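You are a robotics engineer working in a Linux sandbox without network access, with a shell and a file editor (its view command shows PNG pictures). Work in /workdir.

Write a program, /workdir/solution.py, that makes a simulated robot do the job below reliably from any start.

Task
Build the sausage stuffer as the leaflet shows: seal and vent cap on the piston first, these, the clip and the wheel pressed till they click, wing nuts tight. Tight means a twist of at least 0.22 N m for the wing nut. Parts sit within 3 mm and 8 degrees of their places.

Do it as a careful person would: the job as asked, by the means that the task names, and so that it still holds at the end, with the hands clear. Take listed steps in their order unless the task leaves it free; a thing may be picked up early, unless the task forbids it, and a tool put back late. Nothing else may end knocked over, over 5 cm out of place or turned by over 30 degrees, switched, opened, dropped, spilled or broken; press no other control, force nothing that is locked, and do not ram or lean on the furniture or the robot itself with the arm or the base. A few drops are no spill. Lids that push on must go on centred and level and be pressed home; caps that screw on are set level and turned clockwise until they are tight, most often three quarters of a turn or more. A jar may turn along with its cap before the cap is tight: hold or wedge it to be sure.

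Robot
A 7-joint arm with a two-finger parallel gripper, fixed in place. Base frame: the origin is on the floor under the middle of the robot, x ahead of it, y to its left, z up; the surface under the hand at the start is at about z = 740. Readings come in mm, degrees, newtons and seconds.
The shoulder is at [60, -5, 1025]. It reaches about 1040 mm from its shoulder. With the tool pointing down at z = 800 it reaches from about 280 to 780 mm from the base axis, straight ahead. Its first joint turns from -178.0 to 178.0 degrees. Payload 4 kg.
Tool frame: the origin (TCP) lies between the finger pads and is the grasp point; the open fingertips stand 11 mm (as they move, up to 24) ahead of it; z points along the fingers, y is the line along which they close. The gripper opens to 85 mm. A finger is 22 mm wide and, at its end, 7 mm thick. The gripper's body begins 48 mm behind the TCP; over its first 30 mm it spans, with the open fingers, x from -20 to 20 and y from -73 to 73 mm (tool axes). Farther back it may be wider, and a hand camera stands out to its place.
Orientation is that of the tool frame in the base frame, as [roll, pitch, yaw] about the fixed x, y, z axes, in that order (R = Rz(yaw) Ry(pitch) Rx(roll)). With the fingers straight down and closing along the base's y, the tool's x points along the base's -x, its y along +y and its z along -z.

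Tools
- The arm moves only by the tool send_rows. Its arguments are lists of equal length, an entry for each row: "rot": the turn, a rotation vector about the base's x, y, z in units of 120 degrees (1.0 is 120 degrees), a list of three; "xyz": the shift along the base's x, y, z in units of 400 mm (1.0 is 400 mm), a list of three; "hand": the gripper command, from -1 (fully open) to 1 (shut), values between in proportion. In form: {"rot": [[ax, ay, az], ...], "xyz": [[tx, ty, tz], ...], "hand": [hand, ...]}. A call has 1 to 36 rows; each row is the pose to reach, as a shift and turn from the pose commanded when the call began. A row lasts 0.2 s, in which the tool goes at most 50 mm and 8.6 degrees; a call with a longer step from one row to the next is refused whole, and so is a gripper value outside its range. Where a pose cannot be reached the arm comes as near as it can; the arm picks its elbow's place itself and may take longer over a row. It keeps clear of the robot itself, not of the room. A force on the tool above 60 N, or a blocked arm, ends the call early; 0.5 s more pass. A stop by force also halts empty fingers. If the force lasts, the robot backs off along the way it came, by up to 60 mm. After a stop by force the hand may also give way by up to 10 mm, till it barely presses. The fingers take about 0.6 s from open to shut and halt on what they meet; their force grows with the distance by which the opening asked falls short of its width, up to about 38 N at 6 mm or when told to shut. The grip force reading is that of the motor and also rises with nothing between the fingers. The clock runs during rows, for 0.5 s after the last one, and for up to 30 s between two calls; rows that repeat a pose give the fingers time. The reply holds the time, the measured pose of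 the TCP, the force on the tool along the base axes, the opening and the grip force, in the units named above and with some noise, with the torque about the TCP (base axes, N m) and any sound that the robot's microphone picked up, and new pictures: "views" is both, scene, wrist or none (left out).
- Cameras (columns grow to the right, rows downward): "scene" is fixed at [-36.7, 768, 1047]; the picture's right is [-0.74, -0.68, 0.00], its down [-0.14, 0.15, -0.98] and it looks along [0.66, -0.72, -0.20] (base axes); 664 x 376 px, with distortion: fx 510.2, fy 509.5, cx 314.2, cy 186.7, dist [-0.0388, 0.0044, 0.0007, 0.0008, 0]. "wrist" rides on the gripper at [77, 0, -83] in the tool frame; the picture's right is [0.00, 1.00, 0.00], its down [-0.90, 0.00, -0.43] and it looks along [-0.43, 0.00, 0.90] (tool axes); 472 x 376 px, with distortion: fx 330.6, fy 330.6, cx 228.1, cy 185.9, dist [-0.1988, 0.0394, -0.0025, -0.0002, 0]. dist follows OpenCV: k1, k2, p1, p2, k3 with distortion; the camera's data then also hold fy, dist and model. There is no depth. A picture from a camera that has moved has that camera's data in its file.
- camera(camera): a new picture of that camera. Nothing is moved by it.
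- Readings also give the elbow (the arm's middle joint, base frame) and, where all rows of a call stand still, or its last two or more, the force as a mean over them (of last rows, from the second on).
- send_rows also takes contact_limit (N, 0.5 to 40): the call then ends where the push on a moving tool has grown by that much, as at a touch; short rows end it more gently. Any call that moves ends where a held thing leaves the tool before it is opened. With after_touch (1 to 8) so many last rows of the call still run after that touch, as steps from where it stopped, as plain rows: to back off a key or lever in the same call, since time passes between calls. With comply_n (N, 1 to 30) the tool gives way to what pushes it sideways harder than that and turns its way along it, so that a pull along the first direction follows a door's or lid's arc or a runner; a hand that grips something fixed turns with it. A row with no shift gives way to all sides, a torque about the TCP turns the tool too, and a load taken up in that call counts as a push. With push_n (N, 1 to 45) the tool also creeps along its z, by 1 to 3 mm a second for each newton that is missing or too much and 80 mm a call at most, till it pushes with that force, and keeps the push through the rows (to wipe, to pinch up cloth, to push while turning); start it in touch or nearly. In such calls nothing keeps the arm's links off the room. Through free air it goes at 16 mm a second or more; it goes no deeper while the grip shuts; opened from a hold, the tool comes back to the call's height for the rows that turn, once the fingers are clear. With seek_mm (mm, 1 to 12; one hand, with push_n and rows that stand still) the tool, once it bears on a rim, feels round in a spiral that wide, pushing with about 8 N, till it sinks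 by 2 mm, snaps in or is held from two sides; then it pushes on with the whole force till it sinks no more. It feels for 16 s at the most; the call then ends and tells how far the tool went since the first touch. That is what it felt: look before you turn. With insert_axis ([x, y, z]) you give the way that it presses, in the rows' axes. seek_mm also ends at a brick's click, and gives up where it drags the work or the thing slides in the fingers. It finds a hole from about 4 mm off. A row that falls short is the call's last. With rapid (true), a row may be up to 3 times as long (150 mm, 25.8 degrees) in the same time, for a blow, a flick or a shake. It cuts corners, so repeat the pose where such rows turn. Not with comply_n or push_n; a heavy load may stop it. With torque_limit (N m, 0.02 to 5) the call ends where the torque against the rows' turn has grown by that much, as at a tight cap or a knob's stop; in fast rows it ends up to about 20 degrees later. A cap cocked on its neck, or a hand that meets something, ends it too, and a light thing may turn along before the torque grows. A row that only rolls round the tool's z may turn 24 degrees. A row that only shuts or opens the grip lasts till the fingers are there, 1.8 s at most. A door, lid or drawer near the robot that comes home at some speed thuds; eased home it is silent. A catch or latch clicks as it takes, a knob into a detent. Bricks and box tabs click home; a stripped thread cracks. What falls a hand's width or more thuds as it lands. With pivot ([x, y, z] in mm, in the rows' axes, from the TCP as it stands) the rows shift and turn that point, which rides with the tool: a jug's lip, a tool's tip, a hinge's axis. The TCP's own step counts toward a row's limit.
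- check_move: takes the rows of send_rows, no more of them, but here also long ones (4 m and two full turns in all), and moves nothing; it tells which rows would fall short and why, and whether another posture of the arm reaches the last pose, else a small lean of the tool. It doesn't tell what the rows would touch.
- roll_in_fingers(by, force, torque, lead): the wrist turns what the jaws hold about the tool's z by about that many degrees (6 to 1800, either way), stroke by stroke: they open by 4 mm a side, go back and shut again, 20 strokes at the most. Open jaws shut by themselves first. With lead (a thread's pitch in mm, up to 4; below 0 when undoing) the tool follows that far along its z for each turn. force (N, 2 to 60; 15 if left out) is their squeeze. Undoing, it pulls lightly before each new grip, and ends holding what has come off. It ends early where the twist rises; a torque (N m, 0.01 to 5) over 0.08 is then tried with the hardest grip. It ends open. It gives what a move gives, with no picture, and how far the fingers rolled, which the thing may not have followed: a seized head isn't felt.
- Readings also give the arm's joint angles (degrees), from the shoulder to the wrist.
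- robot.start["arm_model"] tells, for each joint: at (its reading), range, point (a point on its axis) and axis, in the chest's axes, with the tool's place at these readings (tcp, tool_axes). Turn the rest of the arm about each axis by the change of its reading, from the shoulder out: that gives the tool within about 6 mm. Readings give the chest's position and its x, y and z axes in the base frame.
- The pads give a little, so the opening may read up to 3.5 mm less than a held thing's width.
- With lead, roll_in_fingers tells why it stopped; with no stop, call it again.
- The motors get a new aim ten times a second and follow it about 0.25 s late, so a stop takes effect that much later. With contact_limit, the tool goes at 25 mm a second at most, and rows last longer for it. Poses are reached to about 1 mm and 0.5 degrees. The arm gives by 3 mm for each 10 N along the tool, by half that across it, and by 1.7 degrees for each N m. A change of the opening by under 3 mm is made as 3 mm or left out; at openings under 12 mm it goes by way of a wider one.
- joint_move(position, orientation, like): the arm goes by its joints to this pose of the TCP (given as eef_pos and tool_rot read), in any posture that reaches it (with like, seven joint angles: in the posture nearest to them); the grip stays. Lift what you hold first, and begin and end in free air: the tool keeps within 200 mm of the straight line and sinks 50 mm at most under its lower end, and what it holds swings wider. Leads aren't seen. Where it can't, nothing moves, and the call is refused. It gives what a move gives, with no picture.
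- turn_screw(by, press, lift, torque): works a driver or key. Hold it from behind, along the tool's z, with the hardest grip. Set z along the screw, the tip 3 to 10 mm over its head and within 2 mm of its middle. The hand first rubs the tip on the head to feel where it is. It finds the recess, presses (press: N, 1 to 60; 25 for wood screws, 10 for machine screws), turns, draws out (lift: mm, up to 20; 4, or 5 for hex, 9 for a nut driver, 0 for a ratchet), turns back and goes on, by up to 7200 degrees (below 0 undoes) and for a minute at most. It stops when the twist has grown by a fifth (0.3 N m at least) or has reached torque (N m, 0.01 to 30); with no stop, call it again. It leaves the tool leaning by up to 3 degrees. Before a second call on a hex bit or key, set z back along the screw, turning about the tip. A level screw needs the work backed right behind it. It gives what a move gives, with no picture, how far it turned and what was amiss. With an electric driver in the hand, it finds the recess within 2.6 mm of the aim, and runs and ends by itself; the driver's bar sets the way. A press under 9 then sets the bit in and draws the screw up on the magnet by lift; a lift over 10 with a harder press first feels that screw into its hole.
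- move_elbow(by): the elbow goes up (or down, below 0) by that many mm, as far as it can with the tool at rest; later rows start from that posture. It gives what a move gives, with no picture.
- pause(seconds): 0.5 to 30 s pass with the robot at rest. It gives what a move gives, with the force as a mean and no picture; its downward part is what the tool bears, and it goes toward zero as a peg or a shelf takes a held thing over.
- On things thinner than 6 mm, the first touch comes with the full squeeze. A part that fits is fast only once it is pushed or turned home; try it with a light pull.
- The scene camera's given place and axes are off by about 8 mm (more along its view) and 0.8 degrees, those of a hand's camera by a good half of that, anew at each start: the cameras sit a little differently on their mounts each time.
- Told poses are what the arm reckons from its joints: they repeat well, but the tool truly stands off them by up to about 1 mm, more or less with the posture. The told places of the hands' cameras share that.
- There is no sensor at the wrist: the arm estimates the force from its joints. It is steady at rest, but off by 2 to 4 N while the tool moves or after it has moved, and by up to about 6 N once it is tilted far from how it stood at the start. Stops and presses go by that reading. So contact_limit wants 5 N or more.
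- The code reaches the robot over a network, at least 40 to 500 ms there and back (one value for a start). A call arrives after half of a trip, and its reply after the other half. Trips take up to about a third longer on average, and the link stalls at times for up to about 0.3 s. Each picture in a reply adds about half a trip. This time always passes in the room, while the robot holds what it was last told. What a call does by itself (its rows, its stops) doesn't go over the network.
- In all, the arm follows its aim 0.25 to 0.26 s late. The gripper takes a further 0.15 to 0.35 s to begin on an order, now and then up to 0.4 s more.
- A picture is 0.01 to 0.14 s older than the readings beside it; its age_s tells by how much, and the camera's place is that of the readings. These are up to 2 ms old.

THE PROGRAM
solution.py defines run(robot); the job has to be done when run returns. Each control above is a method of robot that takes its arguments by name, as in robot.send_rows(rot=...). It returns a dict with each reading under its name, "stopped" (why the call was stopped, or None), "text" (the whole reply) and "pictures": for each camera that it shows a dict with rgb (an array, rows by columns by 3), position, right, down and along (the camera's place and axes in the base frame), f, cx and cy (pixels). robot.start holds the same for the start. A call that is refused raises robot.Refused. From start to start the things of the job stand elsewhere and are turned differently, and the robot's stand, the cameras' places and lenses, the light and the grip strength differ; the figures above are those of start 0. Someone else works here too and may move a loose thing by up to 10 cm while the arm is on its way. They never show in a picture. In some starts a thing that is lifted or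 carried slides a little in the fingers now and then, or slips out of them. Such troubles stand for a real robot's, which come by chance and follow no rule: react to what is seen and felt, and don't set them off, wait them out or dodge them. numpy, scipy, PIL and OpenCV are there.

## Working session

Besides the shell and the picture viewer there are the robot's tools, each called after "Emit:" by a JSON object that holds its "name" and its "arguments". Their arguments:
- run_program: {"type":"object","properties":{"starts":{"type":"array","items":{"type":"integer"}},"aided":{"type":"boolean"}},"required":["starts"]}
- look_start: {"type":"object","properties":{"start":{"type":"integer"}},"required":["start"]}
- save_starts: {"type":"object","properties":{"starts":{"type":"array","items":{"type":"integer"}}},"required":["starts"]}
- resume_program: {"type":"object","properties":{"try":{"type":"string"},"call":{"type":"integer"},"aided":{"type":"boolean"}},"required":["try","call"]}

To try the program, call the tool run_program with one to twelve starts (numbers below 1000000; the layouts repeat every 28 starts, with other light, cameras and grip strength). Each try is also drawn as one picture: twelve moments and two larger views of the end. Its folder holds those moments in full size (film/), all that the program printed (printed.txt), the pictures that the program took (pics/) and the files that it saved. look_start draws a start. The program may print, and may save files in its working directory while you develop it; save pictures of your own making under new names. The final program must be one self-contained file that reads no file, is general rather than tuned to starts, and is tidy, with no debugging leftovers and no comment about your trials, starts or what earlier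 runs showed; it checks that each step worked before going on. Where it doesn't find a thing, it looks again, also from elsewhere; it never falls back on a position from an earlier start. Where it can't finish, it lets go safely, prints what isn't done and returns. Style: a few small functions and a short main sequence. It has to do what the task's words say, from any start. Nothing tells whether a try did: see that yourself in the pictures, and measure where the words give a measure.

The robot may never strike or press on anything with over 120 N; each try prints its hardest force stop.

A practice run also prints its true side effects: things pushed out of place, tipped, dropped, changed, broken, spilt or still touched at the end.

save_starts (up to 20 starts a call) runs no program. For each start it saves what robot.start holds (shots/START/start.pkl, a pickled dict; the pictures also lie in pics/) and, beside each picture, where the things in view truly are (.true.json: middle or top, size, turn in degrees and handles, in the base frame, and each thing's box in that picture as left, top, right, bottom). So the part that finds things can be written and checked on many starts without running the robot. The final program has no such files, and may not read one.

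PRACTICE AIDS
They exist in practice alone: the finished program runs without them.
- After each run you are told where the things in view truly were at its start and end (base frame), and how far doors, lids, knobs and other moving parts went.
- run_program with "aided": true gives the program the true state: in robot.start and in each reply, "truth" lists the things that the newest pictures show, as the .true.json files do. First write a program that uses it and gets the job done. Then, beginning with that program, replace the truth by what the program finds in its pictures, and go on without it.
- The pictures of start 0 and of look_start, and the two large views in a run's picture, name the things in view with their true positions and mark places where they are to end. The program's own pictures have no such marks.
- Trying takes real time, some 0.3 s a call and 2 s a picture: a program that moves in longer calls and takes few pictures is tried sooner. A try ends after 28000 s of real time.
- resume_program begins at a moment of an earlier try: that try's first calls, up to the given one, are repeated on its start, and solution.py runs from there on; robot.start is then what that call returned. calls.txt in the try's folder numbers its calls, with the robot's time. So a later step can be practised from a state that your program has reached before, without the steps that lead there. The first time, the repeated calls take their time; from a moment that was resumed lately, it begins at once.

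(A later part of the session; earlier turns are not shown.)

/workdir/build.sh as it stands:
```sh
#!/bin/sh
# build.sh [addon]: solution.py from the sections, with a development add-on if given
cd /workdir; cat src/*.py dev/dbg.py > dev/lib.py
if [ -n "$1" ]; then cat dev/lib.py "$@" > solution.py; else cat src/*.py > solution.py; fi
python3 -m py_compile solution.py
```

```bash
cd /workdir; grep -v "^ *[0-9]* *[0-9]* *\. \[" runs/085_start153/log.txt | cut -c1-170 | head -64
```

```text
 731   1490 ===== fit the barrel cpu 0
 731   1490 mount barrel 0
 731   1490  confirm barrel [0.0 0.0 14.0 | 0.0 0.0 0.0]
 732   1490   align barrel d (0.6 0.3 6.0 -0.1 0.2 -1.9) m 0.56 [614.1 299.4 760.0 | -0.2 -0.1 -88.8] est-true (-4.1 -1.6 2.5) yaw -89/-127 tilt 4
 732   1490   -> 0
 732   1490  fit barrel
 732   1490   fetch barrel
 732   1490    right barrel
 732   1490     find barrel
 737   1501      locate barrel 0.17 0.13 0.13 0.45+0.56 [614.5 299.4 760.0 | -0.2 -0.1 -89.9] est-true (-3.7 -1.6 2.5) yaw -90/-127 tilt 4
 737   1501     shelve barrel
 737   1501      pick barrel grip(78)
 737   1501       take barrel grip(78)
 742   1510        align barrel d (0.5 0.4 0.0 -0.0 -0.0 -0.1) m 0.48 [615.0 299.8 760.0 | -0.2 -0.1 -90.0] est-true (-3.2 -1.1 2.5) yaw -90/-127 tilt 4
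 745   1516        TROUBLE a pose was out of reach gap 86.4
 745   1516 recover
 747   1519 mount barrel 1
 747   1519  right stand
 747   1519   find stand
 751   1525    locate stand 0.46+0.35 0.30 0.27 0.60+0.61 [613.7 300.4 740.0 | 0.0 0.0 -87.3] est-true (-0.6 1.0 1.6) yaw -87/-87 tilt 0
 751   1525  fit barrel
 751   1525   fetch barrel
 751   1525    right barrel
 751   1525     find barrel
 754   1533      locate barrel 0.17 0.13 0.13 0.45+0.53 [613.5 300.4 760.0 | -0.2 -0.1 -84.1] est-true (-3.7 -2.1 2.5) yaw -84/-127 tilt 4
 754   1533     shelve barrel
 754   1533      pick barrel grip(78)
 754   1533       take barrel grip(78)
 758   1543        align barrel d (4.3 1.2 0.0 -0.0 -0.0 -0.1) m 0.47 [617.8 301.6 760.0 | -0.2 -0.1 -84.2] est-true (0.5 -0.8 2.5) yaw -84/-127 tilt 4
 762   1550        TROUBLE the hand met something gap 86.1
 762   1550 recover
 763   1553 mount barrel 2
 763   1553  right stand
 763   1553   find stand
 768   1560    locate stand 0.46+0.34 0.32 0.29 0.60+0.60 [614.0 300.3 740.0 | 0.0 0.0 -87.2] est-true (-0.3 0.9 1.6) yaw -87/-87 tilt 0
 768   1560  fit barrel
 768   1560   fetch barrel
 768   1560    right barrel
 768   1560     find barrel
 771   1568      locate barrel 0.18 0.14 0.14 0.45+0.49 [617.7 297.0 760.0 | -0.2 -0.1 -79.9] est-true (0.6 -3.8 2.5) yaw -80/-124 tilt 4
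 771   1568     shelve barrel
 771   1568      pick barrel grip(78)
 771   1568       take barrel grip(78)
 775   1578        align barrel d (1.5 0.9 0.0 0.0 -0.0 -0.2) m 0.45 [619.2 297.9 760.0 | -0.2 -0.1 -80.0] est-true (2.1 -2.9 2.5) yaw -80/-124 tilt 4
 778   1586       TOOK gap 78.7 of 78 [620.1 297.5 861.4 | -179.7 0.3 55.0] (0.4 -0.0 0.8 -0.0 0.1 -0.0)
 778   1586      set_down [486.0 156.0 740.0 | 0.0 0.0 180.0]
 782   1595       CARRY barrel checks 1 from [620.1 297.5 861.4 | -179.7 0.3 55.0] to [485.8 156.2 855.4 | 180.0 0.1 -45.0] q (27 54 -2 55 1 71 26) (35 33 22 101 -15 48 -
 782   1595       lower 17
 784   1599       release
 786   1602     find barrel
 791   1610      locate barrel 0.60+0.52 0.60+0.45 0.60+0.41 0.60+0.39 0.60+0.41 0.60+0.41 0.60+0.37 0.60+0.47 0.60+0.47 0.43+0.47 0.32 0.45+0.47 [485.9 158.3 740.0 | 0.0
 803   1636      align barrel d (0.2 -0.1 0.0 0.0 0.0 0.0) m 0.54 [486.1 158.2 740.0 | 0.0 0.0 138.4] est-true (0.7 -0.7 0.5) yaw 138/137 tilt 0
 803   1636      align barrel d (-0.4 0.3 0.0 0.0 0.0 0.0) m 0.57 [485.6 158.6 740.0 | 0.0 0.0 138.4] est-true (0.2 -0.3 0.5) yaw 138/137 tilt 0
 803   1636      align barrel d (-0.1 0.4 0.0 0.0 0.0 0.0) m 0.45 [485.8 158.6 740.0 | 0.0 0.0 138.4] est-true (0.4 -0.3 0.5) yaw 138/137 tilt 0
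 803   1636      align barrel d (-0.0 0.0 0.0 0.0 0.0 -0.4) m 0.52 [485.9 158.3 740.0 | 0.0 0.0 138.0] est-true (0.6 -0.7 0.5) yaw 138/137 tilt 0
 803   1636    pick barrel grip(78)
 803   1636     take barrel grip(78)
 809   1651      align barrel d (-0.2 0.5 0.0 0.0 0.0 0.1) m 0.80 [485.7 158.8 740.0 | 0.0 0.0 138.1] est-true (0.3 -0.2 0.5) yaw 138/137 tilt 0
 820   1668     TOOK gap 78.1 of 78 [486.3 158.6 841.0 | 179.9 0.1 -11.5] (-0.5 0.0 0.4 -0.0 0.1 -0.0)
 820   1668   insert barrel [0.0 0.0 14.0 | 0.0 0.0 0.0]
 824   1679    CARRY barrel checks 1 from [486.3 158.6 841.0 | 179.9 0.1 -11.5] to [613.6 300.9 905.0 | 180.0 0.1 122.8] q (20 34 -0 102 0 45 -32) (17 54 -32 52 26 79 82)
 826   1680    align barrel d (0.2 -0.2 -0.7 -0.1 -0.1 -0.3) m 0.71 [614.2 300.0 802.8 | 0.3 -0.1 -87.5] est-true (0.4 -0.2 -0.8) yaw -88/-88 tilt 0
 826   1680    SIGHT barrel px 0.9 old est-true (0.4 -0.1 -0.0) yaw -87/-88 tilt 0 fit est-true (0.4 -0.0 -0.0) yaw -88/-88 tilt 0
 826   1680    align stand d (-0.2 -1.3 0.0 0.0 0.0 0.3) m 0.53 [613.8 299.1 740.0 | 0.0 0.0 -86.9] est-true (-0.5 -0.4 1.6) yaw -87/-87 tilt 0
```

```bash
cd /workdir; awk 'length>130{print FILENAME": "FNR}' src/*.py; ./build.sh dev/log.py; tail -3 solution.py; cat dev/verdict.py | head -40
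```

```text
    try: _run(Counted(robot))
    except Enough: print('cut at the call limit')
    log('end cpu %.0f'%time.process_time())
# verdict.py RUN: what the logs of a batch tell
import sys,glob,re
for d in sorted(glob.glob('/workdir/runs/%s_*'%sys.argv[1]),key=lambda d:int(d.split('start')[1])):
    L=open(d+'/log.txt').read().split('\n')
    print(d.split('/')[-1],L[-2].split()[0],L[-2].split()[-1],'|',' '.join('%s:%s'%(l.split()[0],l.split('TROUBLE')[1].split(' gap')[0]) for l in L if 'TROUBLE' in l)[:400])
```

Emit:
{"name": "run_program", "arguments": {"starts": [158,159,160,161,162,163,164,165,166,167,168,169], "aided": true}}

```text
start 158: the program ran to its end; ended at 1617 s after 822 calls; force stops 0; side effects: none; picture: runs/086_start158/film.png
truly, at the start (base frame, mm): stuffer stand middle [535.0, 335.0, 824.0], turned -89.0 degrees; stuffer barrel middle [582.0, 550.0, 797.0], turned 58.0 degrees; stuffing nozzle middle [380.0, 411.0, 751.0], turned -80.0 degrees; stuffer piston middle [576.0, 176.0, 822.0], turned -149.0 degrees; stuffer crosshead middle [404.0, 175.0, 751.0], turned -147.0 degrees; nozzle clip middle [327.0, 235.0, 748.0], turned 20.0 degrees; piston seal middle [437.0, 564.0, 745.0], turned -135.0 degrees; vent cap middle [358.0, 326.0, 746.0], turned 94.0 degrees; wing nut middle [504.0, -1.0, 750.0], turned -14.0 degrees; wing nut middle [390.0, 274.0, 750.0], turned -50.0 degrees; hand wheel middle [463.0, 55.0, 752.0], turned 52.0 degrees
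truly, at the end (base frame, mm): stuffer stand middle [535.0, 335.0, 824.0], turned -89.0 degrees; stuffer barrel middle [539.0, 335.0, 811.0], turned -89.0 degrees; stuffing nozzle middle [457.0, 334.0, 771.0], turned -89.0 degrees; stuffer piston middle [544.0, 335.0, 841.0], turned -89.0 degrees; stuffer crosshead middle [543.0, 336.0, 893.0], turned -89.0 degrees; nozzle clip middle [488.0, 335.0, 788.0], turned 91.0 degrees; piston seal middle [544.0, 335.0, 773.0], turned -135.0 degrees; vent cap middle [544.0, 316.0, 787.0], turned -91.0 degrees; wing nut middle [543.0, 397.0, 906.0], turned 97.0 degrees; wing nut middle [545.0, 273.0, 906.0], turned -76.0 degrees; hand wheel middle [544.0, 335.0, 924.0], turned 52.0 degrees; leaflet middle [783.0, 339.0, 873.0], turned -89.0 degrees
The sausage stuffer is built.

start 159: the program ran to its end; ended at 1466 s after 801 calls; force stops 0; side effects: none; picture: runs/086_start159/film.png
truly, at the start (base frame, mm): stuffer stand middle [612.0, 243.0, 824.0], turned -80.0 degrees; stuffer barrel middle [644.0, 520.0, 797.0], turned 70.0 degrees; stuffing nozzle middle [426.0, 356.0, 751.0], turned -121.0 degrees; stuffer piston middle [582.0, 32.0, 822.0], turned -58.0 degrees; stuffer crosshead middle [407.0, 85.0, 751.0], turned 110.0 degrees; nozzle clip middle [414.0, 516.0, 748.0], turned -163.0 degrees; piston seal middle [519.0, 418.0, 745.0], turned 92.0 degrees; vent cap middle [545.0, 106.0, 746.0], turned -85.0 degrees; wing nut middle [377.0, 463.0, 750.0], turned -37.0 degrees; wing nut middle [411.0, 190.0, 750.0], turned -71.0 degrees; hand wheel middle [396.0, -51.0, 752.0], turned -16.0 degrees; yellow sprouting tier middle [466.0, -169.0, 761.0], turned 61.0 degrees;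 orange sprouting tier middle [641.0, -194.0, 761.0], turned 11.0 degrees; siphon cap middle [488.0, -308.0, 751.0], turned -89.0 degrees
truly, at the end (base frame, mm): stuffer stand middle [611.0, 243.0, 824.0], turned -80.0 degrees; stuffer barrel middle [615.0, 243.0, 811.0], turned -80.0 degrees; stuffing nozzle middle [534.0, 228.0, 771.0], turned -80.0 degrees; stuffer piston middle [620.0, 244.0, 841.0], turned -80.0 degrees; stuffer crosshead middle [621.0, 244.0, 893.0], turned 100.0 degrees; nozzle clip middle [566.0, 235.0, 788.0], turned 100.0 degrees; piston seal middle [620.0, 244.0, 773.0], turned 5.0 degrees; vent cap middle [623.0, 225.0, 787.0], turned -82.0 degrees; wing nut middle [609.0, 306.0, 906.0], turned 97.0 degrees; wing nut middle [631.0, 184.0, 906.0], turned -172.0 degrees; hand wheel middle [620.0, 244.0, 924.0], turned -56.0 degrees; leaflet middle [854.0, 268.0, 873.0], turned -89.0 degrees
The sausage stuffer is built.

start 160: the program ran to its end; ended at 1508 s after 799 calls; force stops 0; side effects: none; picture: runs/086_start160/film.png
truly, at the start (base frame, mm): stuffer stand middle [630.0, 148.0, 824.0], turned -74.0 degrees; stuffer barrel middle [670.0, 354.0, 797.0], turned 131.0 degrees; stuffing nozzle middle [504.0, 273.0, 751.0], turned -73.0 degrees; stuffer piston middle [683.0, -1.0, 822.0], turned -149.0 degrees; stuffer crosshead middle [518.0, -67.0, 751.0], turned -77.0 degrees; nozzle clip middle [439.0, 318.0, 748.0], turned 53.0 degrees; piston seal middle [545.0, 396.0, 745.0], turned 51.0 degrees; vent cap middle [514.0, 54.0, 746.0], turned 50.0 degrees; wing nut middle [542.0, 19.0, 750.0], turned -40.0 degrees; wing nut middle [406.0, 362.0, 750.0], turned 176.0 degrees; hand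 wheel middle [765.0, -96.0, 752.0], turned 53.0 degrees
truly, at the end (base frame, mm): stuffer stand middle [631.0, 149.0, 824.0], turned -74.0 degrees; stuffer barrel middle [634.0, 149.0, 811.0], turned -74.0 degrees; stuffing nozzle middle [555.0, 128.0, 771.0], turned -74.0 degrees; stuffer piston middle [639.0, 150.0, 841.0], turned -74.0 degrees; stuffer crosshead middle [639.0, 150.0, 893.0], turned 106.0 degrees; nozzle clip middle [586.0, 136.0, 788.0], turned 106.0 degrees; piston seal middle [639.0, 150.0, 773.0], turned 74.0 degrees; vent cap middle [644.0, 131.0, 787.0], turned -54.0 degrees; wing nut middle [657.0, 92.0, 906.0], turned -76.0 degrees; wing nut middle [622.0, 211.0, 906.0], turned -172.0 degrees; hand wheel middle [639.0, 150.0, 924.0], turned 86.0 degrees; leaflet middle [889.0, 162.0, 873.0], turned -89.0 degrees
The sausage stuffer is built.

start 161: the program ran to its end; ended at 1757 s after 881 calls; force stops 0; side effects: none; picture: runs/086_start161/film.png
truly, at the start (base frame, mm): stuffer stand middle [617.0, 307.0, 824.0], turned -81.0 degrees; stuffer barrel middle [639.0, 579.0, 797.0], turned 147.0 degrees; stuffing nozzle middle [423.0, 441.0, 751.0], turned -100.0 degrees; stuffer piston middle [688.0, 62.0, 822.0], turned -162.0 degrees; stuffer crosshead middle [530.0, 170.0, 751.0], turned -34.0 degrees; nozzle clip middle [386.0, 324.0, 748.0], turned -57.0 degrees; piston seal middle [525.0, 494.0, 745.0], turned -54.0 degrees; vent cap middle [512.0, 102.0, 746.0], turned 70.0 degrees; wing nut middle [448.0, 276.0, 750.0], turned -8.0 degrees; wing nut middle [465.0, 83.0, 750.0], turned -34.0 degrees; hand wheel middle [381.0, 36.0, 752.0], turned 162.0 degrees; yellow sprouting tier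 middle [466.0, -98.0, 761.0], turned 61.0 degrees; orange sprouting tier middle [641.0, -123.0, 761.0], turned 11.0 degrees; siphon cap middle [488.0, -237.0, 751.0], turned -89.0 degrees; wooden lid knob middle [418.0, -253.0, 754.0], turned -89.0 degrees; siphon cap middle [489.0, -297.0, 751.0], turned -89.0 degrees
truly, at the end (base frame, mm): stuffer stand middle [604.0, 302.0, 824.0], turned -81.0 degrees; stuffer barrel middle [608.0, 303.0, 811.0], turned -81.0 degrees; stuffing nozzle middle [527.0, 288.0, 771.0], turned -81.0 degrees; stuffer piston middle [613.0, 303.0, 841.0], turned -80.0 degrees; stuffer crosshead middle [613.0, 304.0, 893.0], turned 99.0 degrees; nozzle clip middle [558.0, 294.0, 788.0], turned -81.0 degrees; piston seal middle [613.0, 303.0, 773.0], turned -30.0 degrees; vent cap middle [616.0, 284.0, 787.0], turned -120.0 degrees; wing nut middle [623.0, 242.0, 906.0], turned 5.0 degrees; wing nut middle [603.0, 364.0, 906.0], turned -1.0 degrees; hand wheel middle [613.0, 303.0, 924.0], turned -22.0 degrees; leaflet middle [854.0, 339.0, 873.0], turned -89.0 degrees
Trying to fit the seal: it is not on its seat.
Trying to fit the clip: the clip is not where it was.
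The sausage stuffer is built.

start 162: the program ran to its end; ended at 1871 s after 940 calls; force stops 0; side effects: none; picture: runs/086_start162/film.png
truly, at the start (base frame, mm): stuffer stand middle [590.0, 256.0, 824.0], turned -88.0 degrees; stuffer barrel middle [649.0, 497.0, 797.0], turned 78.0 degrees; stuffing nozzle middle [469.0, 364.0, 751.0], turned -81.0 degrees; stuffer piston middle [647.0, 105.0, 822.0], turned -149.0 degrees; stuffer crosshead middle [572.0, 12.0, 751.0], turned 126.0 degrees; nozzle clip middle [500.0, 450.0, 748.0], turned -48.0 degrees; piston seal middle [416.0, 516.0, 745.0], turned -3.0 degrees; vent cap middle [500.0, 102.0, 746.0], turned 38.0 degrees; wing nut middle [371.0, 193.0, 750.0], turned -144.0 degrees; wing nut middle [464.0, 131.0, 750.0], turned 8.0 degrees; hand wheel middle [391.0, -22.0, 752.0], turned -20.0 degrees; leaflet middle [853.0, 268.0, 873.0], turned -89.0 degrees
truly, at the end (base frame, mm): stuffer stand middle [590.0, 256.0, 824.0], turned -88.0 degrees; stuffer barrel middle [593.0, 256.0, 811.0], turned -88.0 degrees; stuffing nozzle middle [512.0, 253.0, 771.0], turned -88.0 degrees; stuffer piston middle [598.0, 256.0, 841.0], turned -88.0 degrees; stuffer crosshead middle [599.0, 257.0, 893.0], turned 92.0 degrees; nozzle clip middle [544.0, 254.0, 788.0], turned -88.0 degrees; piston seal middle [598.0, 256.0, 773.0], turned 57.0 degrees; vent cap middle [599.0, 237.0, 787.0], turned -87.0 degrees; wing nut middle [598.0, 318.0, 906.0], turned 176.0 degrees; wing nut middle [601.0, 194.0, 906.0], turned -100.0 degrees; hand wheel middle [599.0, 256.0, 924.0], turned -137.0 degrees; leaflet middle [853.0, 268.0, 873.0], turned -89.0 degrees
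Trying to fit the seal: it has not clicked.
Trying to fit the seal: it hung askew on the piston.
The sausage stuffer is built.

start 163: the program ran to its end; ended at 1792 s after 895 calls; force stops 0; side effects: none; picture: runs/086_start163/film.png
truly, at the start (base frame, mm): stuffer stand middle [538.0, 252.0, 824.0], turned -125.0 degrees; stuffer barrel middle [572.0, 460.0, 797.0], turned -50.0 degrees; stuffing nozzle middle [387.0, 412.0, 751.0], turned -75.0 degrees; stuffer piston middle [567.0, 51.0, 822.0], turned -76.0 degrees; stuffer crosshead middle [394.0, 75.0, 751.0], turned -40.0 degrees; nozzle clip middle [374.0, 279.0, 748.0], turned -16.0 degrees; piston seal middle [350.0, 505.0, 745.0], turned 124.0 degrees; vent cap middle [479.0, 79.0, 746.0], turned -95.0 degrees; wing nut middle [327.0, 45.0, 750.0], turned 66.0 degrees; wing nut middle [357.0, -3.0, 750.0], turned -68.0 degrees; hand wheel middle [493.0, -34.0, 752.0], turned 163.0 degrees
truly, at the end (base frame, mm): stuffer stand middle [538.0, 252.0, 824.0], turned -124.0 degrees; stuffer barrel middle [540.0, 251.0, 811.0], turned -125.0 degrees; stuffing nozzle middle [474.0, 297.0, 771.0], turned -124.0 degrees; stuffer piston middle [544.0, 248.0, 841.0], turned -125.0 degrees; stuffer crosshead middle [545.0, 248.0, 893.0], turned 55.0 degrees; nozzle clip middle [500.0, 278.0, 788.0], turned -125.0 degrees; piston seal middle [544.0, 248.0, 773.0], turned 4.0 degrees; vent cap middle [533.0, 232.0, 787.0], turned -136.0 degrees; wing nut middle [580.0, 298.0, 906.0], turned 179.0 degrees; wing nut middle [510.0, 196.0, 906.0], turned -53.0 degrees; hand wheel middle [544.0, 248.0, 924.0], turned -161.0 degrees; leaflet middle [783.0, 268.0, 873.0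], turned -89.0 degrees
Trying to fit the nozzle: it slipped out of the fingers.
Trying to fit the wing nut: the fingers missed the wing nut.
Trying to fit the wheel: it slipped out of the fingers.
The sausage stuffer is built.

start 164: the program ran to its end; ended at 1625 s after 883 calls; force stops 0; side effects: none; picture: runs/086_start164/film.png
truly, at the start (base frame, mm): stuffer stand middle [598.0, 252.0, 824.0], turned -97.0 degrees; stuffer barrel middle [591.0, 475.0, 797.0], turned -50.0 degrees; stuffing nozzle middle [441.0, 330.0, 751.0], turned -51.0 degrees; stuffer piston middle [704.0, 19.0, 822.0], turned -136.0 degrees; stuffer crosshead middle [454.0, 176.0, 751.0], turned 123.0 degrees; nozzle clip middle [523.0, 409.0, 748.0], turned -164.0 degrees; piston seal middle [484.0, 526.0, 745.0], turned 86.0 degrees; vent cap middle [513.0, -54.0, 746.0], turned 30.0 degrees; wing nut middle [381.0, 146.0, 750.0], turned -51.0 degrees; wing nut middle [409.0, 73.0, 750.0], turned -69.0 degrees; hand wheel middle [526.0, 41.0, 752.0], turned -167.0 degrees; yellow sprouting tier middle [466.0, -169.0, 761.0], turned 61.0 degrees; orange sprouting tier middle [641.0, -193.0, 761.0], turned 11.0 degrees; siphon cap middle [488.0, -307.0, 751.0], turned -89.0 degrees; wooden lid knob middle [418.0, -323.0, 754.0], turned -89.0 degrees; siphon cap middle [489.0, -367.0, 751.0], turned -89.0 degrees
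truly, at the end (base frame, mm): stuffer stand middle [598.0, 252.0, 824.0], turned -97.0 degrees; stuffer barrel middle [601.0, 252.0, 811.0], turned -98.0 degrees; stuffing nozzle middle [520.0, 260.0, 771.0], turned -97.0 degrees; stuffer piston middle [606.0, 251.0, 841.0], turned -96.0 degrees; stuffer crosshead middle [606.0, 251.0, 893.0], turned -96.0 degrees; nozzle clip middle [551.0, 257.0, 788.0], turned 83.0 degrees; piston seal middle [605.0, 251.0, 773.0], turned 91.0 degrees; vent cap middle [603.0, 231.0, 787.0], turned -111.0 degrees; wing nut middle [599.0, 189.0, 906.0], turned -2.0 degrees; wing nut middle [614.0, 313.0, 906.0], turned 87.0 degrees; hand wheel middle [606.0, 251.0, 924.0], turned -177.0 degrees; leaflet middle [853.0, 268.0, 873.0], turned -89.0 degrees
The sausage stuffer is built.

start 165: the program ran to its end; ended at 1850 s after 1039 calls; force stops 0; side effects: none; picture: runs/086_start165/film.png
truly, at the start (base frame, mm): stuffer stand middle [712.0, 229.0, 824.0], turned -89.0 degrees; stuffer barrel middle [778.0, 443.0, 797.0], turned -58.0 degrees; stuffing nozzle middle [569.0, 325.0, 751.0], turned -97.0 degrees; stuffer piston middle [518.0, 187.0, 822.0], turned -28.0 degrees; stuffer crosshead middle [579.0, 55.0, 751.0], turned 46.0 degrees; nozzle clip middle [496.0, 491.0, 748.0], turned 93.0 degrees; piston seal middle [620.0, 460.0, 745.0], turned 74.0 degrees; vent cap middle [499.0, 362.0, 746.0], turned 167.0 degrees; wing nut middle [671.0, 377.0, 750.0], turned -116.0 degrees; wing nut middle [459.0, 33.0, 750.0], turned 51.0 degrees; hand wheel middle [772.0, -57.0, 752.0], turned 46.0 degrees; yellow sprouting tier middle [572.0, -204.0, 761.0], turned 61.0 degrees
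truly, at the end (base frame, mm): stuffer stand middle [647.0, 206.0, 824.0], turned -87.0 degrees; stuffer barrel middle [650.0, 205.0, 811.0], turned -86.0 degrees; stuffing nozzle middle [569.0, 202.0, 771.0], turned -87.0 degrees; stuffer piston middle [655.0, 205.0, 841.0], turned -88.0 degrees; stuffer crosshead middle [655.0, 205.0, 893.0], turned 93.0 degrees; nozzle clip middle [600.0, 203.0, 788.0], turned 93.0 degrees; piston seal middle [655.0, 205.0, 773.0], turned -51.0 degrees; wing nut middle [659.0, 144.0, 906.0], turned -94.0 degrees; wing nut middle [653.0, 268.0, 906.0], turned 1.0 degrees; hand wheel middle [655.0, 205.0, 924.0], turned 68.0 degrees; leaflet middle [959.0, 233.0, 873.0], turned -89.0 degrees
Trying to fit the vent cap: the fingers missed the vent cap.
The sausage stuffer is built.

start 166: the program ran to its end; ended at 1483 s after 801 calls; force stops 0; side effects: none; picture: runs/086_start166/film.png
truly, at the start (base frame, mm): stuffer stand middle [570.0, 300.0, 824.0], turned -89.0 degrees; stuffer barrel middle [591.0, 490.0, 797.0], turned -57.0 degrees; stuffing nozzle middle [427.0, 413.0, 751.0], turned -110.0 degrees; stuffer piston middle [598.0, 112.0, 822.0], turned -136.0 degrees; stuffer crosshead middle [480.0, 113.0, 751.0], turned -132.0 degrees; nozzle clip middle [361.0, 498.0, 748.0], turned 38.0 degrees; piston seal middle [501.0, 567.0, 745.0], turned -25.0 degrees; vent cap middle [576.0, 20.0, 746.0], turned -162.0 degrees; wing nut middle [363.0, 310.0, 750.0], turned 101.0 degrees; wing nut middle [359.0, 84.0, 750.0], turned 71.0 degrees; hand wheel middle [706.0, 20.0, 752.0], turned 103.0 degrees; orange sprouting tier middle [606.0, -158.0, 761.0], turned 11.0 degrees; yellow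 sprouting tier middle [431.0, -134.0, 761.0], turned 61.0 degrees; leaflet middle [818.0, 303.0, 873.0], turned -89.0 degrees
truly, at the end (base frame, mm): stuffer stand middle [570.0, 300.0, 824.0], turned -89.0 degrees; stuffer barrel middle [574.0, 300.0, 811.0], turned -91.0 degrees; stuffing nozzle middle [492.0, 298.0, 771.0], turned -89.0 degrees; stuffer piston middle [579.0, 299.0, 841.0], turned -88.0 degrees; stuffer crosshead middle [579.0, 299.0, 893.0], turned -89.0 degrees; nozzle clip middle [524.0, 299.0, 788.0], turned -89.0 degrees; piston seal middle [579.0, 299.0, 773.0], turned -56.0 degrees; vent cap middle [579.0, 280.0, 787.0], turned -69.0 degrees; wing nut middle [580.0, 238.0, 906.0], turned -85.0 degrees; wing nut middle [578.0, 362.0, 906.0], turned -83.0 degrees; hand wheel middle [579.0, 299.0, 924.0], turned 53.0 degrees; leaflet middle [818.0, 303.0, 873.0], turned -89.0 degrees
The sausage stuffer is built.

start 167: the program ran to its end; ended at 1791 s after 949 calls; force stops 0; side effects: none; picture: runs/086_start167/film.png
truly, at the start (base frame, mm): stuffer stand middle [612.0, 355.0, 824.0], turned -99.0 degrees; stuffer barrel middle [660.0, 596.0, 797.0], turned -72.0 degrees; stuffing nozzle middle [438.0, 424.0, 751.0], turned -68.0 degrees; stuffer piston middle [434.0, 281.0, 822.0], turned -147.0 degrees; stuffer crosshead middle [442.0, 119.0, 751.0], turned 120.0 degrees; nozzle clip middle [443.0, 605.0, 748.0], turned -110.0 degrees; piston seal middle [492.0, 540.0, 745.0], turned -42.0 degrees; vent cap middle [584.0, 94.0, 746.0], turned -16.0 degrees; wing nut middle [400.0, 509.0, 750.0], turned 56.0 degrees; wing nut middle [361.0, 437.0, 750.0], turned -59.0 degrees; hand wheel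 middle [678.0, 123.0, 752.0], turned -102.0 degrees
truly, at the end (base frame, mm): stuffer stand middle [576.0, 336.0, 824.0], turned -94.0 degrees; stuffer barrel middle [579.0, 336.0, 811.0], turned -93.0 degrees; stuffing nozzle middle [498.0, 341.0, 771.0], turned -94.0 degrees; stuffer piston middle [584.0, 335.0, 841.0], turned -86.0 degrees; stuffer crosshead middle [585.0, 335.0, 893.0], turned -94.0 degrees; nozzle clip middle [530.0, 339.0, 788.0], turned -94.0 degrees; piston seal middle [584.0, 335.0, 773.0], turned 47.0 degrees; vent cap middle [586.0, 316.0, 787.0], turned -90.0 degrees; wing nut middle [581.0, 274.0, 906.0], turned -90.0 degrees; wing nut middle [589.0, 397.0, 906.0], turned -84.0 degrees; hand wheel middle [584.0, 335.0, 924.0], turned -103.0 degrees; leaflet middle [853.0, 339.0, 873.0], turned -89.0 degrees
Trying to fit the vent cap: the fingers missed the vent cap.
The sausage stuffer is built.

start 168: the program ran to its end; ended at 1472 s after 731 calls; force stops 0; side effects: none; picture: runs/086_start168/film.png
truly, at the start (base frame, mm): stuffer stand middle [606.0, 194.0, 824.0], turned -89.0 degrees; stuffer barrel middle [619.0, 444.0, 797.0], turned 85.0 degrees; stuffing nozzle middle [432.0, 255.0, 751.0], turned -78.0 degrees; stuffer piston middle [647.0, 24.0, 822.0], turned -140.0 degrees; stuffer crosshead middle [460.0, -1.0, 751.0], turned -132.0 degrees; nozzle clip middle [374.0, 342.0, 748.0], turned 55.0 degrees; piston seal middle [530.0, 352.0, 745.0], turned -66.0 degrees; vent cap middle [535.0, -75.0, 746.0], turned -151.0 degrees; wing nut middle [432.0, 155.0, 750.0], turned 88.0 degrees; wing nut middle [376.0, 202.0, 750.0], turned -103.0 degrees; hand wheel middle [567.0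, -19.0, 752.0], turned 125.0 degrees
truly, at the end (base frame, mm): stuffer stand middle [606.0, 194.0, 824.0], turned -89.0 degrees; stuffer barrel middle [610.0, 194.0, 811.0], turned -87.0 degrees; stuffing nozzle middle [527.0, 193.0, 771.0], turned -89.0 degrees; stuffer piston middle [615.0, 194.0, 841.0], turned -89.0 degrees; stuffer crosshead middle [615.0, 195.0, 893.0], turned -89.0 degrees; nozzle clip middle [559.0, 193.0, 788.0], turned 91.0 degrees; piston seal middle [615.0, 194.0, 773.0], turned -50.0 degrees; vent cap middle [615.0, 175.0, 787.0], turned -101.0 degrees; wing nut middle [616.0, 132.0, 906.0], turned 86.0 degrees; wing nut middle [614.0, 256.0, 906.0], turned -71.0 degrees; hand wheel middle [615.0, 194.0, 924.0], turned 73.0 degrees; leaflet middle [853.0, 197.0, 873.0], turned -89.0 degrees
The sausage stuffer is built.

start 169: the program ran to its end; ended at 1346 s after 735 calls; force stops 0; side effects: none; picture: runs/086_start169/film.png
truly, at the start (base frame, mm): stuffer stand middle [688.0, 218.0, 824.0], turned -69.0 degrees; stuffer barrel middle [750.0, 424.0, 797.0], turned 149.0 degrees; stuffing nozzle middle [506.0, 274.0, 751.0], turned -87.0 degrees; stuffer piston middle [718.0, 34.0, 822.0], turned -149.0 degrees; stuffer crosshead middle [532.0, 83.0, 751.0], turned -153.0 degrees; nozzle clip middle [464.0, 339.0, 748.0], turned -99.0 degrees; piston seal middle [587.0, 456.0, 745.0], turned 134.0 degrees; vent cap middle [780.0, -46.0, 746.0], turned 12.0 degrees; wing nut middle [478.0, 147.0, 750.0], turned -74.0 degrees; wing nut middle [436.0, -52.0, 750.0], turned -23.0 degrees; hand wheel middle [604.0, -2.0, 752.0], turned 9.0 degrees
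truly, at the end (base frame, mm): stuffer stand middle [649.0, 204.0, 824.0], turned -69.0 degrees; stuffer barrel middle [652.0, 206.0, 811.0], turned -69.0 degrees; stuffing nozzle middle [576.0, 175.0, 771.0], turned -69.0 degrees; stuffer piston middle [656.0, 207.0, 841.0], turned -68.0 degrees; stuffer crosshead middle [657.0, 207.0, 893.0], turned -69.0 degrees; nozzle clip middle [605.0, 187.0, 788.0], turned -69.0 degrees; piston seal middle [656.0, 207.0, 773.0], turned -173.0 degrees; vent cap middle [664.0, 190.0, 788.0], turned -61.0 degrees; wing nut middle [679.0, 149.0, 906.0], turned -78.0 degrees; wing nut middle [634.0, 265.0, 906.0], turned 107.0 degrees; hand wheel middle [656.0, 207.0, 924.0], turned 61.0 degrees; leaflet middle [924.0, 197.0, 873.0], turned -89.0 degrees
The sausage stuffer is built.
```

```bash
cd /workdir; python3 dev/verdict.py 086; for s in 165 167; do echo == $s; grep -B22 -A14 "missed the vent cap" runs/086_start$s/log.txt | cut -c1-200| grep -v "align piston"; done
```

```text
086_start158 822 76 | 
086_start159 801 74 | 
086_start160 799 82 | 
086_start161 881 80 | 110: it is not on its seat 437: the clip is not where it was
086_start162 940 116 | 137: it has not clicked 254: it hung askew on the piston
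086_start163 895 110 | 383: it slipped out of the fingers 579: the fingers missed the wing nut 831: it slipped out of the fingers
086_start164 883 79 | 
086_start165 1039 90 | 261: the fingers missed the vent cap
086_start166 801 76 | 
086_start167 949 85 | 276: the fingers missed the vent cap
086_start168 731 69 | 
086_start169 735 74 | 
== 165
 209    342       . [597.3 -65.9 890.1 | 180.0 -14.9 -75.3] F (-1.5 1.7 4.3) Tz 0.18 gap 12.0   
 210    343      release
 212    346    right piston
 212    346     find piston
 218    356      locate piston 0.77+0.64 0.29 0.45+0.64 [598.1 -68.7 740.0 | 0.0 0.0 -0.1] est-true (1.1 0.3 0.0) yaw -0/151 tilt 0
 230    378    right vent cap
 230    378     find vent cap
 236    392      locate vent cap 0.80+0.64 0.80+0.43 0.80+0.33 0.80+0.61 0.80+0.43 0.80+0.63 0.80+0.67 0.80+0.60 0.80+0.29 0.80+0.40 0.80+0.32 0.80+0.40 0.12 0.12 0.45+0.67 [490.6 364.0 746.3 | 169.5 
 249    416      align vent cap d (0.0 0.0 0.0 0.0 0.0 0.0) m 0.67 [490.6 364.0 746.3 | 169.5 -90.0 0.0] est-true (-0.5 0.5 0.3) yaw 169/167 tilt 88
 249    416      align vent cap d (0.5 -0.5 0.0 0.0 0.0 0.0) m 0.71 [491.1 363.4 746.3 | 169.5 -90.0 0.0] est-true (-0.0 -0.0 0.3) yaw 169/167 tilt 88
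 249    416      align vent cap d (-0.7 0.6 0.0 0.0 0.0 0.0) m 0.57 [489.9 364.5 746.3 | 169.5 -90.0 0.0] est-true (-1.2 1.1 0.3) yaw 169/167 tilt 88
 249    416      hollow 1.21 [490.6 364.0 746.3 | 169.5 -90.0 0.0]
 249    416      hollow 0.27 [506.3 361.0 746.3 | -10.5 -90.0 0.0]
 249    416      align vent cap d (0.0 0.1 0.0 0.0 0.0 -1.1) m 0.76 [490.6 364.1 746.3 | 168.4 -90.0 0.0] est-true (-0.5 0.5 0.3) yaw 168/167 tilt 88
 249    416    shelve vent cap 
 249    416     pick vent cap grip(16)
 249    416      take vent cap grip(16)
 257    432       align vent cap d (0.5 0.4 0.0 0.0 0.0 -1.2) m 0.66 [491.1 364.5 746.3 | 167.2 -90.0 0.0] est-true (-0.1 0.8 0.3) yaw 167/167 tilt 88
 261    439       TROUBLE the fingers missed the vent cap gap 8.4
 261    439 recover
 263    442 mount vent cap 1
 263    442  right piston
 263    442   find piston
 268    450    locate piston 0.77+0.65 0.30 0.45+0.66 [598.3 -68.9 740.0 | 0.0 0.0 0.9] est-true (1.3 0.1 0.0) yaw 1/151 tilt 0
 280    472  fit vent cap
 280    472   fetch vent cap
 280    472    right piston
 280    472     find piston
 286    486      locate piston 0.76+0.65 0.30 0.45+0.65 [598.3 -68.6 740.0 | 0.0 0.0 1.8] est-true (1.3 0.4 0.0) yaw 2/151 tilt 0
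== 167
 226    425      lower 17
 227    428       . [581.7 28.1 764.8 | 179.8 -0.3 -29.8] F (-1.6 0.5 0.4) Tz -0.03 gap 12.8  stopped in row 10: the force on the tool changed b 
 228    429      release
 230    432    right piston
 230    432     find piston
 236    441      locate piston 0.76+0.65 0.21 0.20 0.45+0.65 [533.7 156.2 740.0 | 0.0 0.0 -3.6] est-true (-0.3 0.2 0.0) yaw -4/150 tilt 0
 248    463    right vent cap
 248    463     find vent cap
 254    477      locate vent cap 0.79+0.68 0.79+0.57 0.79+0.30 0.79+0.56 0.79+0.48 0.79+0.60 0.79+0.68 0.79+0.48 0.79+0.31 0.79+0.46 0.79+0.38 0.79+0.59 0.12 0.12 0.45+0.68 [575.6 31.9 746.3 | 149.5 -
 266    502      align vent cap d (-0.0 0.0 0.0 0.0 0.0 0.0) m 0.69 [575.6 31.9 746.3 | 149.5 -90.0 0.0] est-true (-0.5 -0.1 0.3) yaw 149/60 tilt 90
 266    502      align vent cap d (0.3 -0.1 0.0 0.0 0.0 0.0) m 0.70 [575.9 31.9 746.3 | 149.5 -90.0 0.0] est-true (-0.2 -0.2 0.3) yaw 149/60 tilt 90
 266    502      align vent cap d (0.4 0.2 0.0 0.0 0.0 0.0) m 0.58 [576.0 32.1 746.3 | 149.5 -90.0 0.0] est-true (-0.1 0.1 0.3) yaw 149/60 tilt 90
 266    502      hollow 0.09 [575.6 31.9 746.3 | 149.5 -90.0 0.0]
 266    502      hollow 1.70 [589.4 23.8 746.3 | -30.5 -90.0 0.0]
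 266    502      align vent cap d (-0.8 0.5 0.0 0.0 0.0 0.1) m 0.69 [588.6 24.3 746.3 | -30.4 -90.0 0.0] est-true (-1.3 0.3 0.3) yaw 150/60 tilt 90
 266    502    pick vent cap grip(13)
 266    502     take vent cap grip(13)
 271    509      align vent cap d (0.5 0.5 0.0 -0.0 0.0 0.7) m 0.68 [589.1 24.8 746.3 | -29.7 -90.0 0.0] est-true (-0.8 0.7 0.3) yaw 150/60 tilt 90
 276    517      TROUBLE the fingers missed the vent cap gap 5.3
 276    517 recover
 278    520 mount vent cap 1
 278    520  right piston
 278    520   find piston
 283    530    locate piston 0.76+0.62 0.21 0.19 0.45+0.63 [533.8 156.4 740.0 | 0.0 0.0 0.0] est-true (-0.2 0.4 0.0) yaw 0/150 tilt 0
 295    552  fit vent cap
 295    552   fetch vent cap
 295    552    right piston
 295    552     find piston
 301    566      locate piston 0.76+0.65 0.21 0.20 0.45+0.65 [533.5 156.1 740.0 | 0.0 0.0 -2.1] est-true (-0.5 0.1 0.0) yaw -2/150 tilt 0
```

```bash
cd /workdir; echo == 162; awk '/IN seal/{c=1} c{print} /hung askew/{exit}' runs/086_start162/log.txt | cut -c1-170 | head -70; echo == 161;  awk '/insert seal/{c=1} c{print} /mount seal 1/{exit}' runs/086_start161/log.txt | cut -c1-170 | head -40
```

```text
== 162
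 104    217   IN seal (0.2 -0.1 7.2 0.5 -0.4 -0.1)
 105    218   release
 107    221  confirm seal [0.0 0.0 9.0 | 0.0 0.0 150.0]
 108    221   align seal d (-0.4 0.7 -7.1 -0.2 -0.1 -0.1) m 0.74 [647.2 105.7 750.4 | -0.2 -0.1 0.7] est-true (0.2 -0.2 0.2) yaw 1/-5 tilt 0
 108    221   -> 1
 108    221  tamp seal
 113    230   align piston d (-0.1 1.2 0.0 0.0 0.0 1.3) m 0.72 [647.5 106.2 740.0 | 0.0 0.0 -147.9] est-true (0.5 0.2 0.0) yaw -148/-149 tilt 0
 115    233   lower 13
 116    236    . [639.9 101.2 779.1 | -179.9 -56.4 32.0] F (-4.0 -0.9 1.6) Tz -0.18 gap 59.6  stopped in row 8: the force on the tool changed by 
 116    236   bear 34 (-5.5 0.8 -0.9) 776.9
 117    237    . [640.4 101.3 778.9 | 180.0 -56.7 32.1] F (-6.2 -1.6 6.6) Tz -0.12 gap 59.6   
 118    239    . [641.6 101.8 775.8 | -179.3 -56.9 31.4] F (-6.2 -1.4 11.1) Tz -0.30 gap 68.4   
 119    240   . [638.1 99.9 808.6 | 179.5 -55.4 32.7] F (-4.7 0.2 1.2) Tz -0.33 gap 59.2  stopped in row 2: the held thing left the tool; th 
 124    247   align piston d (0.2 0.6 0.0 0.0 0.0 -1.7) m 0.46 [647.7 106.8 740.0 | 0.0 0.0 -149.6] est-true (0.7 -0.2 0.0) yaw -150/-148 tilt 0
 125    248   lower 13
 126    251    . [638.8 103.2 774.3 | -179.9 -56.0 20.5] F (-4.8 -0.3 0.1) Tz -0.19 gap 59.2   
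 126    251   bear 34 (-6.0 -1.4 0.1) 772.1
 127    252    . [639.3 102.9 770.7 | -179.9 -56.0 20.5] F (-5.2 -0.8 0.4) Tz -0.20 gap 59.2   
 133    262   align piston d (-0.2 0.0 0.0 0.0 0.0 0.2) m 0.46 [647.5 106.9 740.0 | 0.0 0.0 -149.3] est-true (0.5 -0.1 0.0) yaw -149/-148 tilt 0
 134    264   lower 13
 135    266    . [637.7 106.5 774.8 | -179.9 -56.1 0.3] F (-4.5 -2.0 1.2) Tz 0.23 gap 59.2   
 135    266   bear 34 (-5.0 -0.4 1.8) 772.6
 136    267    . [638.0 106.6 770.7 | -179.9 -56.1 0.3] F (-4.5 -2.2 1.7) Tz 0.20 gap 59.2   
 137    269  TROUBLE it has not clicked gap 59.2
 137    269 recover
 139    273 mount seal 1
 139    273  right piston
 139    273   find piston
 144    282    locate piston 0.63+0.43 0.39 0.45+0.45 [648.1 107.0 740.0 | 0.0 0.0 -0.5] est-true (1.1 -0.0 0.0) yaw -0/-148 tilt 0
 156    303    align piston d (-0.1 -0.0 0.0 0.0 0.0 0.0) m 0.43 [648.0 106.9 740.0 | 0.0 0.0 -0.5] est-true (1.0 -0.1 0.0) yaw -0/-148 tilt 0
 156    303    align piston d (-0.4 0.1 0.0 0.0 0.0 0.0) m 0.59 [647.7 107.0 740.0 | 0.0 0.0 -0.5] est-true (0.7 0.0 0.0) yaw -0/-148 tilt 0
 156    303    align piston d (-0.8 0.1 0.0 0.0 0.0 0.0) m 0.59 [647.3 107.1 740.0 | 0.0 0.0 -0.5] est-true (0.3 0.1 0.0) yaw -0/-148 tilt 0
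 156    303    align piston d (0.0 -0.0 0.0 0.0 0.0 1.5) m 0.56 [648.1 106.9 740.0 | 0.0 0.0 -149.0] est-true (1.1 -0.1 0.0) yaw -149/-148 tilt 0
 156    303  confirm seal [0.0 0.0 9.0 | 0.0 0.0 150.0]
 157    303   align seal d (-0.7 1.6 -3.7 0.1 -0.3 0.0) m 0.39 [647.4 108.6 753.8 | 0.1 -0.3 1.0] est-true (4.4 -5.4 -1.5) yaw 1/-4 tilt 17
 162    314   align seal d (-0.0 -0.3 -3.2 -0.0 0.1 -0.3) m 0.37 [648.0 106.6 754.3 | -0.0 0.1 0.6] est-true (5.0 -7.4 -1.0) yaw 1/-4 tilt 17
 167    325   align seal d (0.3 -0.1 -1.6 0.0 -0.0 -0.0) m 0.42 [648.4 106.8 755.9 | 0.0 -0.0 0.9] est-true (5.4 -7.2 0.6) yaw 1/-4 tilt 17
 167    325   -> 
 167    325  fit seal
 167    325   fetch seal
 167    325    right piston
 167    325     find piston
 171    332      locate piston 0.63+0.70 0.40 0.45+0.70 [647.6 106.7 740.0 | 0.0 0.0 -2.3] est-true (0.6 -0.3 0.0) yaw -2/-148 tilt 0
 183    354      align piston d (0.0 0.0 0.0 0.0 0.0 0.0) m 0.70 [647.6 106.7 740.0 | 0.0 0.0 -2.3] est-true (0.6 -0.3 0.0) yaw -2/-148 tilt 0
 183    354      align piston d (0.1 0.3 0.0 0.0 0.0 0.0) m 0.63 [647.6 107.0 740.0 | 0.0 0.0 -2.3] est-true (0.6 -0.0 0.0) yaw -2/-148 tilt 0
 183    354      align piston d (0.5 0.4 0.0 0.0 0.0 0.0) m 0.68 [648.0 107.1 740.0 | 0.0 0.0 -2.3] est-true (1.0 0.1 0.0) yaw -2/-148 tilt 0
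 183    354      align piston d (0.0 0.0 0.0 0.0 0.0 0.9) m 0.69 [647.6 106.7 740.0 | 0.0 0.0 -148.3] est-true (0.6 -0.3 0.0) yaw -148/-148 tilt 0
 183    354    right seal
 183    354     find seal
 183    354      sweep -3.184
 214    400      locate barrel 0.68+0.78 0.68+0.71 0.68+0.70 0.68+0.70 0.68+0.71 0.68+0.71 0.68+0.68 0.68+0.70 0.68+0.71 0.68+0.69 0.68+0.70 0.68+0.71 0.46+0.65 0.44+0.36
 214    400      locate piston 0.71+0.70 0.39 0.36 [647.6 107.2 740.0 | 0.0 0.0 -0.7] 
 214    400      locate crosshead 0.79+0.82 0.79+0.82 0.59+0.49 0.59+0.51 0.57+0.47 0.57+0.47 [572.5 12.4 740.0 | 0.0 0.0 126.1] 
 214    400      locate seal 0.40+0.52/0.83 0.16 0.15 0.39 0.39+0.48/0.46 0.36 0.36+0.30/0.38 0.35 0.35+0.33/0.57 [644.5 113.3 755.4 | -15.2 -6.6 4.0] 
 214    400      locate wheel 0.83+0.70 0.83+0.70 0.83+0.69 0.83+0.70 0.83+0.68 0.83+0.68 0.83+0.70 0.83+0.69 0.83+0.70 0.83+0.69 0.83+0.68 0.83+0.69 0.47+0.31 0.39 [391.
 214    400      locate nozzle 0.73+0.80 0.73+0.33 0.45+0.29 0.45+0.31 [502.4 369.3 755.7 | 8.0 0.0 -81.3] 
 214    400      locate clip 0.88+0.71 0.88+0.72 0.44+0.43 [499.1 450.9 740.0 | 0.0 0.0 -48.0] 
 214    400      locate vent cap 0.85+0.76 0.85+0.72 0.85+0.51 0.85+0.47 0.85+0.50 0.85+0.74 0.85+0.76 0.85+0.70 0.85+0.47 0.85+0.46 0.85+0.49 0.85+0.75 0.14 0.14 [494.3 
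 214    400      locate wing nut0 0.77+0.70 0.77+0.51 0.77+0.61 0.77+0.71 0.77+0.54 0.77+0.59 0.73+0.68 0.73+0.59 0.73+0.48 0.73+0.58 0.73+0.70 0.73+0.61 0.73+0.50 0.73+0
 214    400      locate wing nut1 0.73+0.68 0.73+0.59 0.73+0.48 0.73+0.58 0.73+0.70 0.73+0.61 0.73+0.50 0.73+0.53 0.46+0.35 0.46+0.37 [370.7 193.8 740.0 | 0.0 0.0 -143.8]
 217    434      locate seal 0.56+0.50/0.80 0.16 0.14 0.36 0.36+0.20/0.21 0.32 0.32+0.26/0.28 0.29 0.29+0.33/0.30 [644.6 113.1 754.2 | -11.1 -5.7 1.4] est-true (1.1 0.0 -
 233    471      locate seal 0.56+0.43/0.74 0.16 0.14 0.36 0.36+0.21/0.26 0.32 0.32+0.19/0.23 0.29 0.29+0.22/0.26 [644.5 113.0 755.9 | -14.3 -9.2 -5.0] est-true (0.9 0.3 
 233    471     shift_seal  0
 233    471      take seal grip(71)
 239    489       align seal d (-0.4 -0.0 0.0 0.0 0.0 -6.7) m 0.66 [644.2 113.0 755.9 | -14.3 -9.2 -11.6] est-true (0.7 0.3 0.4) yaw -12/-4 tilt 17
 249    503      TOOK gap 70.0 of 70.6 [638.4 114.1 775.4 | 156.3 -49.7 66.7] (-0.2 -0.0 0.6 -0.0 0.0 0.0)
 252    508      release
 254    511     TROUBLE it hung askew on the piston gap 81.2
== 161
  80    170   insert seal [0.0 0.0 9.0 | 0.0 0.0 105.0]
  84    182    CARRY seal checks 1 from [494.2 508.3 766.9 | 179.3 -49.9 48.5] to [684.8 96.8 945.9 | 180.0 -49.9 -12.2] q (52 55 2 109 -2 -34 -1) (49 36 43 110 -42 -3 9)
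  86    183    align seal d (0.2 0.3 0.2 -0.5 -1.7 0.0) m 0.70 [688.2 63.3 919.0 | 1.3 -1.6 -57.5] est-true (0.1 0.3 -1.2) yaw -57/-115 tilt 2
  86    183    SIGHT seal px 0.7 old est-true (0.0 0.0 -1.5) yaw -57/-115 tilt 2 fit est-true (0.1 0.3 -1.5) yaw -57/-115 tilt 2
  86    183    align piston d (-0.7 0.3 0.0 0.0 0.0 0.0) m 0.52 [687.2 63.2 740.0 | 0.0 0.0 -162.2] est-true (-0.8 1.2 0.0) yaw -162/-162 tilt 0
  88    190    align seal d (0.4 -0.1 0.2 -0.2 0.3 0.1) m 0.62 [687.6 62.2 774.3 | -0.5 0.1 -57.1] est-true (0.7 0.3 -1.0) yaw -57/-115 tilt 2
  88    190    SIGHT seal px 1.0 old est-true (0.3 0.4 -1.2) yaw -57/-115 tilt 2 fit est-true (0.2 0.3 -1.2) yaw -57/-115 tilt 2
  88    190    align piston d (1.0 -0.2 0.0 0.0 0.0 1.3) m 0.75 [688.3 62.9 740.0 | 0.0 0.0 -160.9] est-true (0.3 0.9 0.0) yaw -161/-162 tilt 0
  93    196    lower 21.5
  94    199     . [684.6 96.7 782.9 | -179.8 -50.8 -11.0] F (1.5 0.7 6.4) Tz -0.04 gap 6.1   
  94    199    bear 3 (1.0 0.1 1.7)
  95    201     . [684.6 96.7 782.9 | -179.8 -50.7 -11.0] F (2.0 0.8 5.2) Tz -0.02 gap 6.1   
  95    201   IN seal (0.3 0.2 7.0 -0.0 -0.8 0.1)
  96    202   release
  98    205  confirm seal [0.0 0.0 9.0 | 0.0 0.0 105.0]
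  99    205   align seal d (-0.0 -0.3 -5.1 0.1 -0.0 0.4) m 0.33 [688.3 62.6 752.4 | 0.1 0.1 -55.5] est-true (1.2 6.6 2.2) yaw -56/-113 tilt 0
 105    215   align seal d (0.1 -0.4 -0.3 0.0 -0.0 0.2) m 0.29 [688.4 62.5 757.2 | 0.0 0.0 -55.8] est-true (1.4 6.5 7.0) yaw -56/-113 tilt 0
 110    224   align seal d (-1.6 -0.8 9.7 -0.0 -0.1 -0.2) m 0.36 [686.7 62.1 767.2 | 0.1 -0.1 -56.1] est-true (-0.3 6.1 17.0) yaw -56/-113 tilt 0
 110    224   -> 
 110    224  TROUBLE it is not on its seat gap 85.3
 110    224 recover
 111    226 mount seal 1
```

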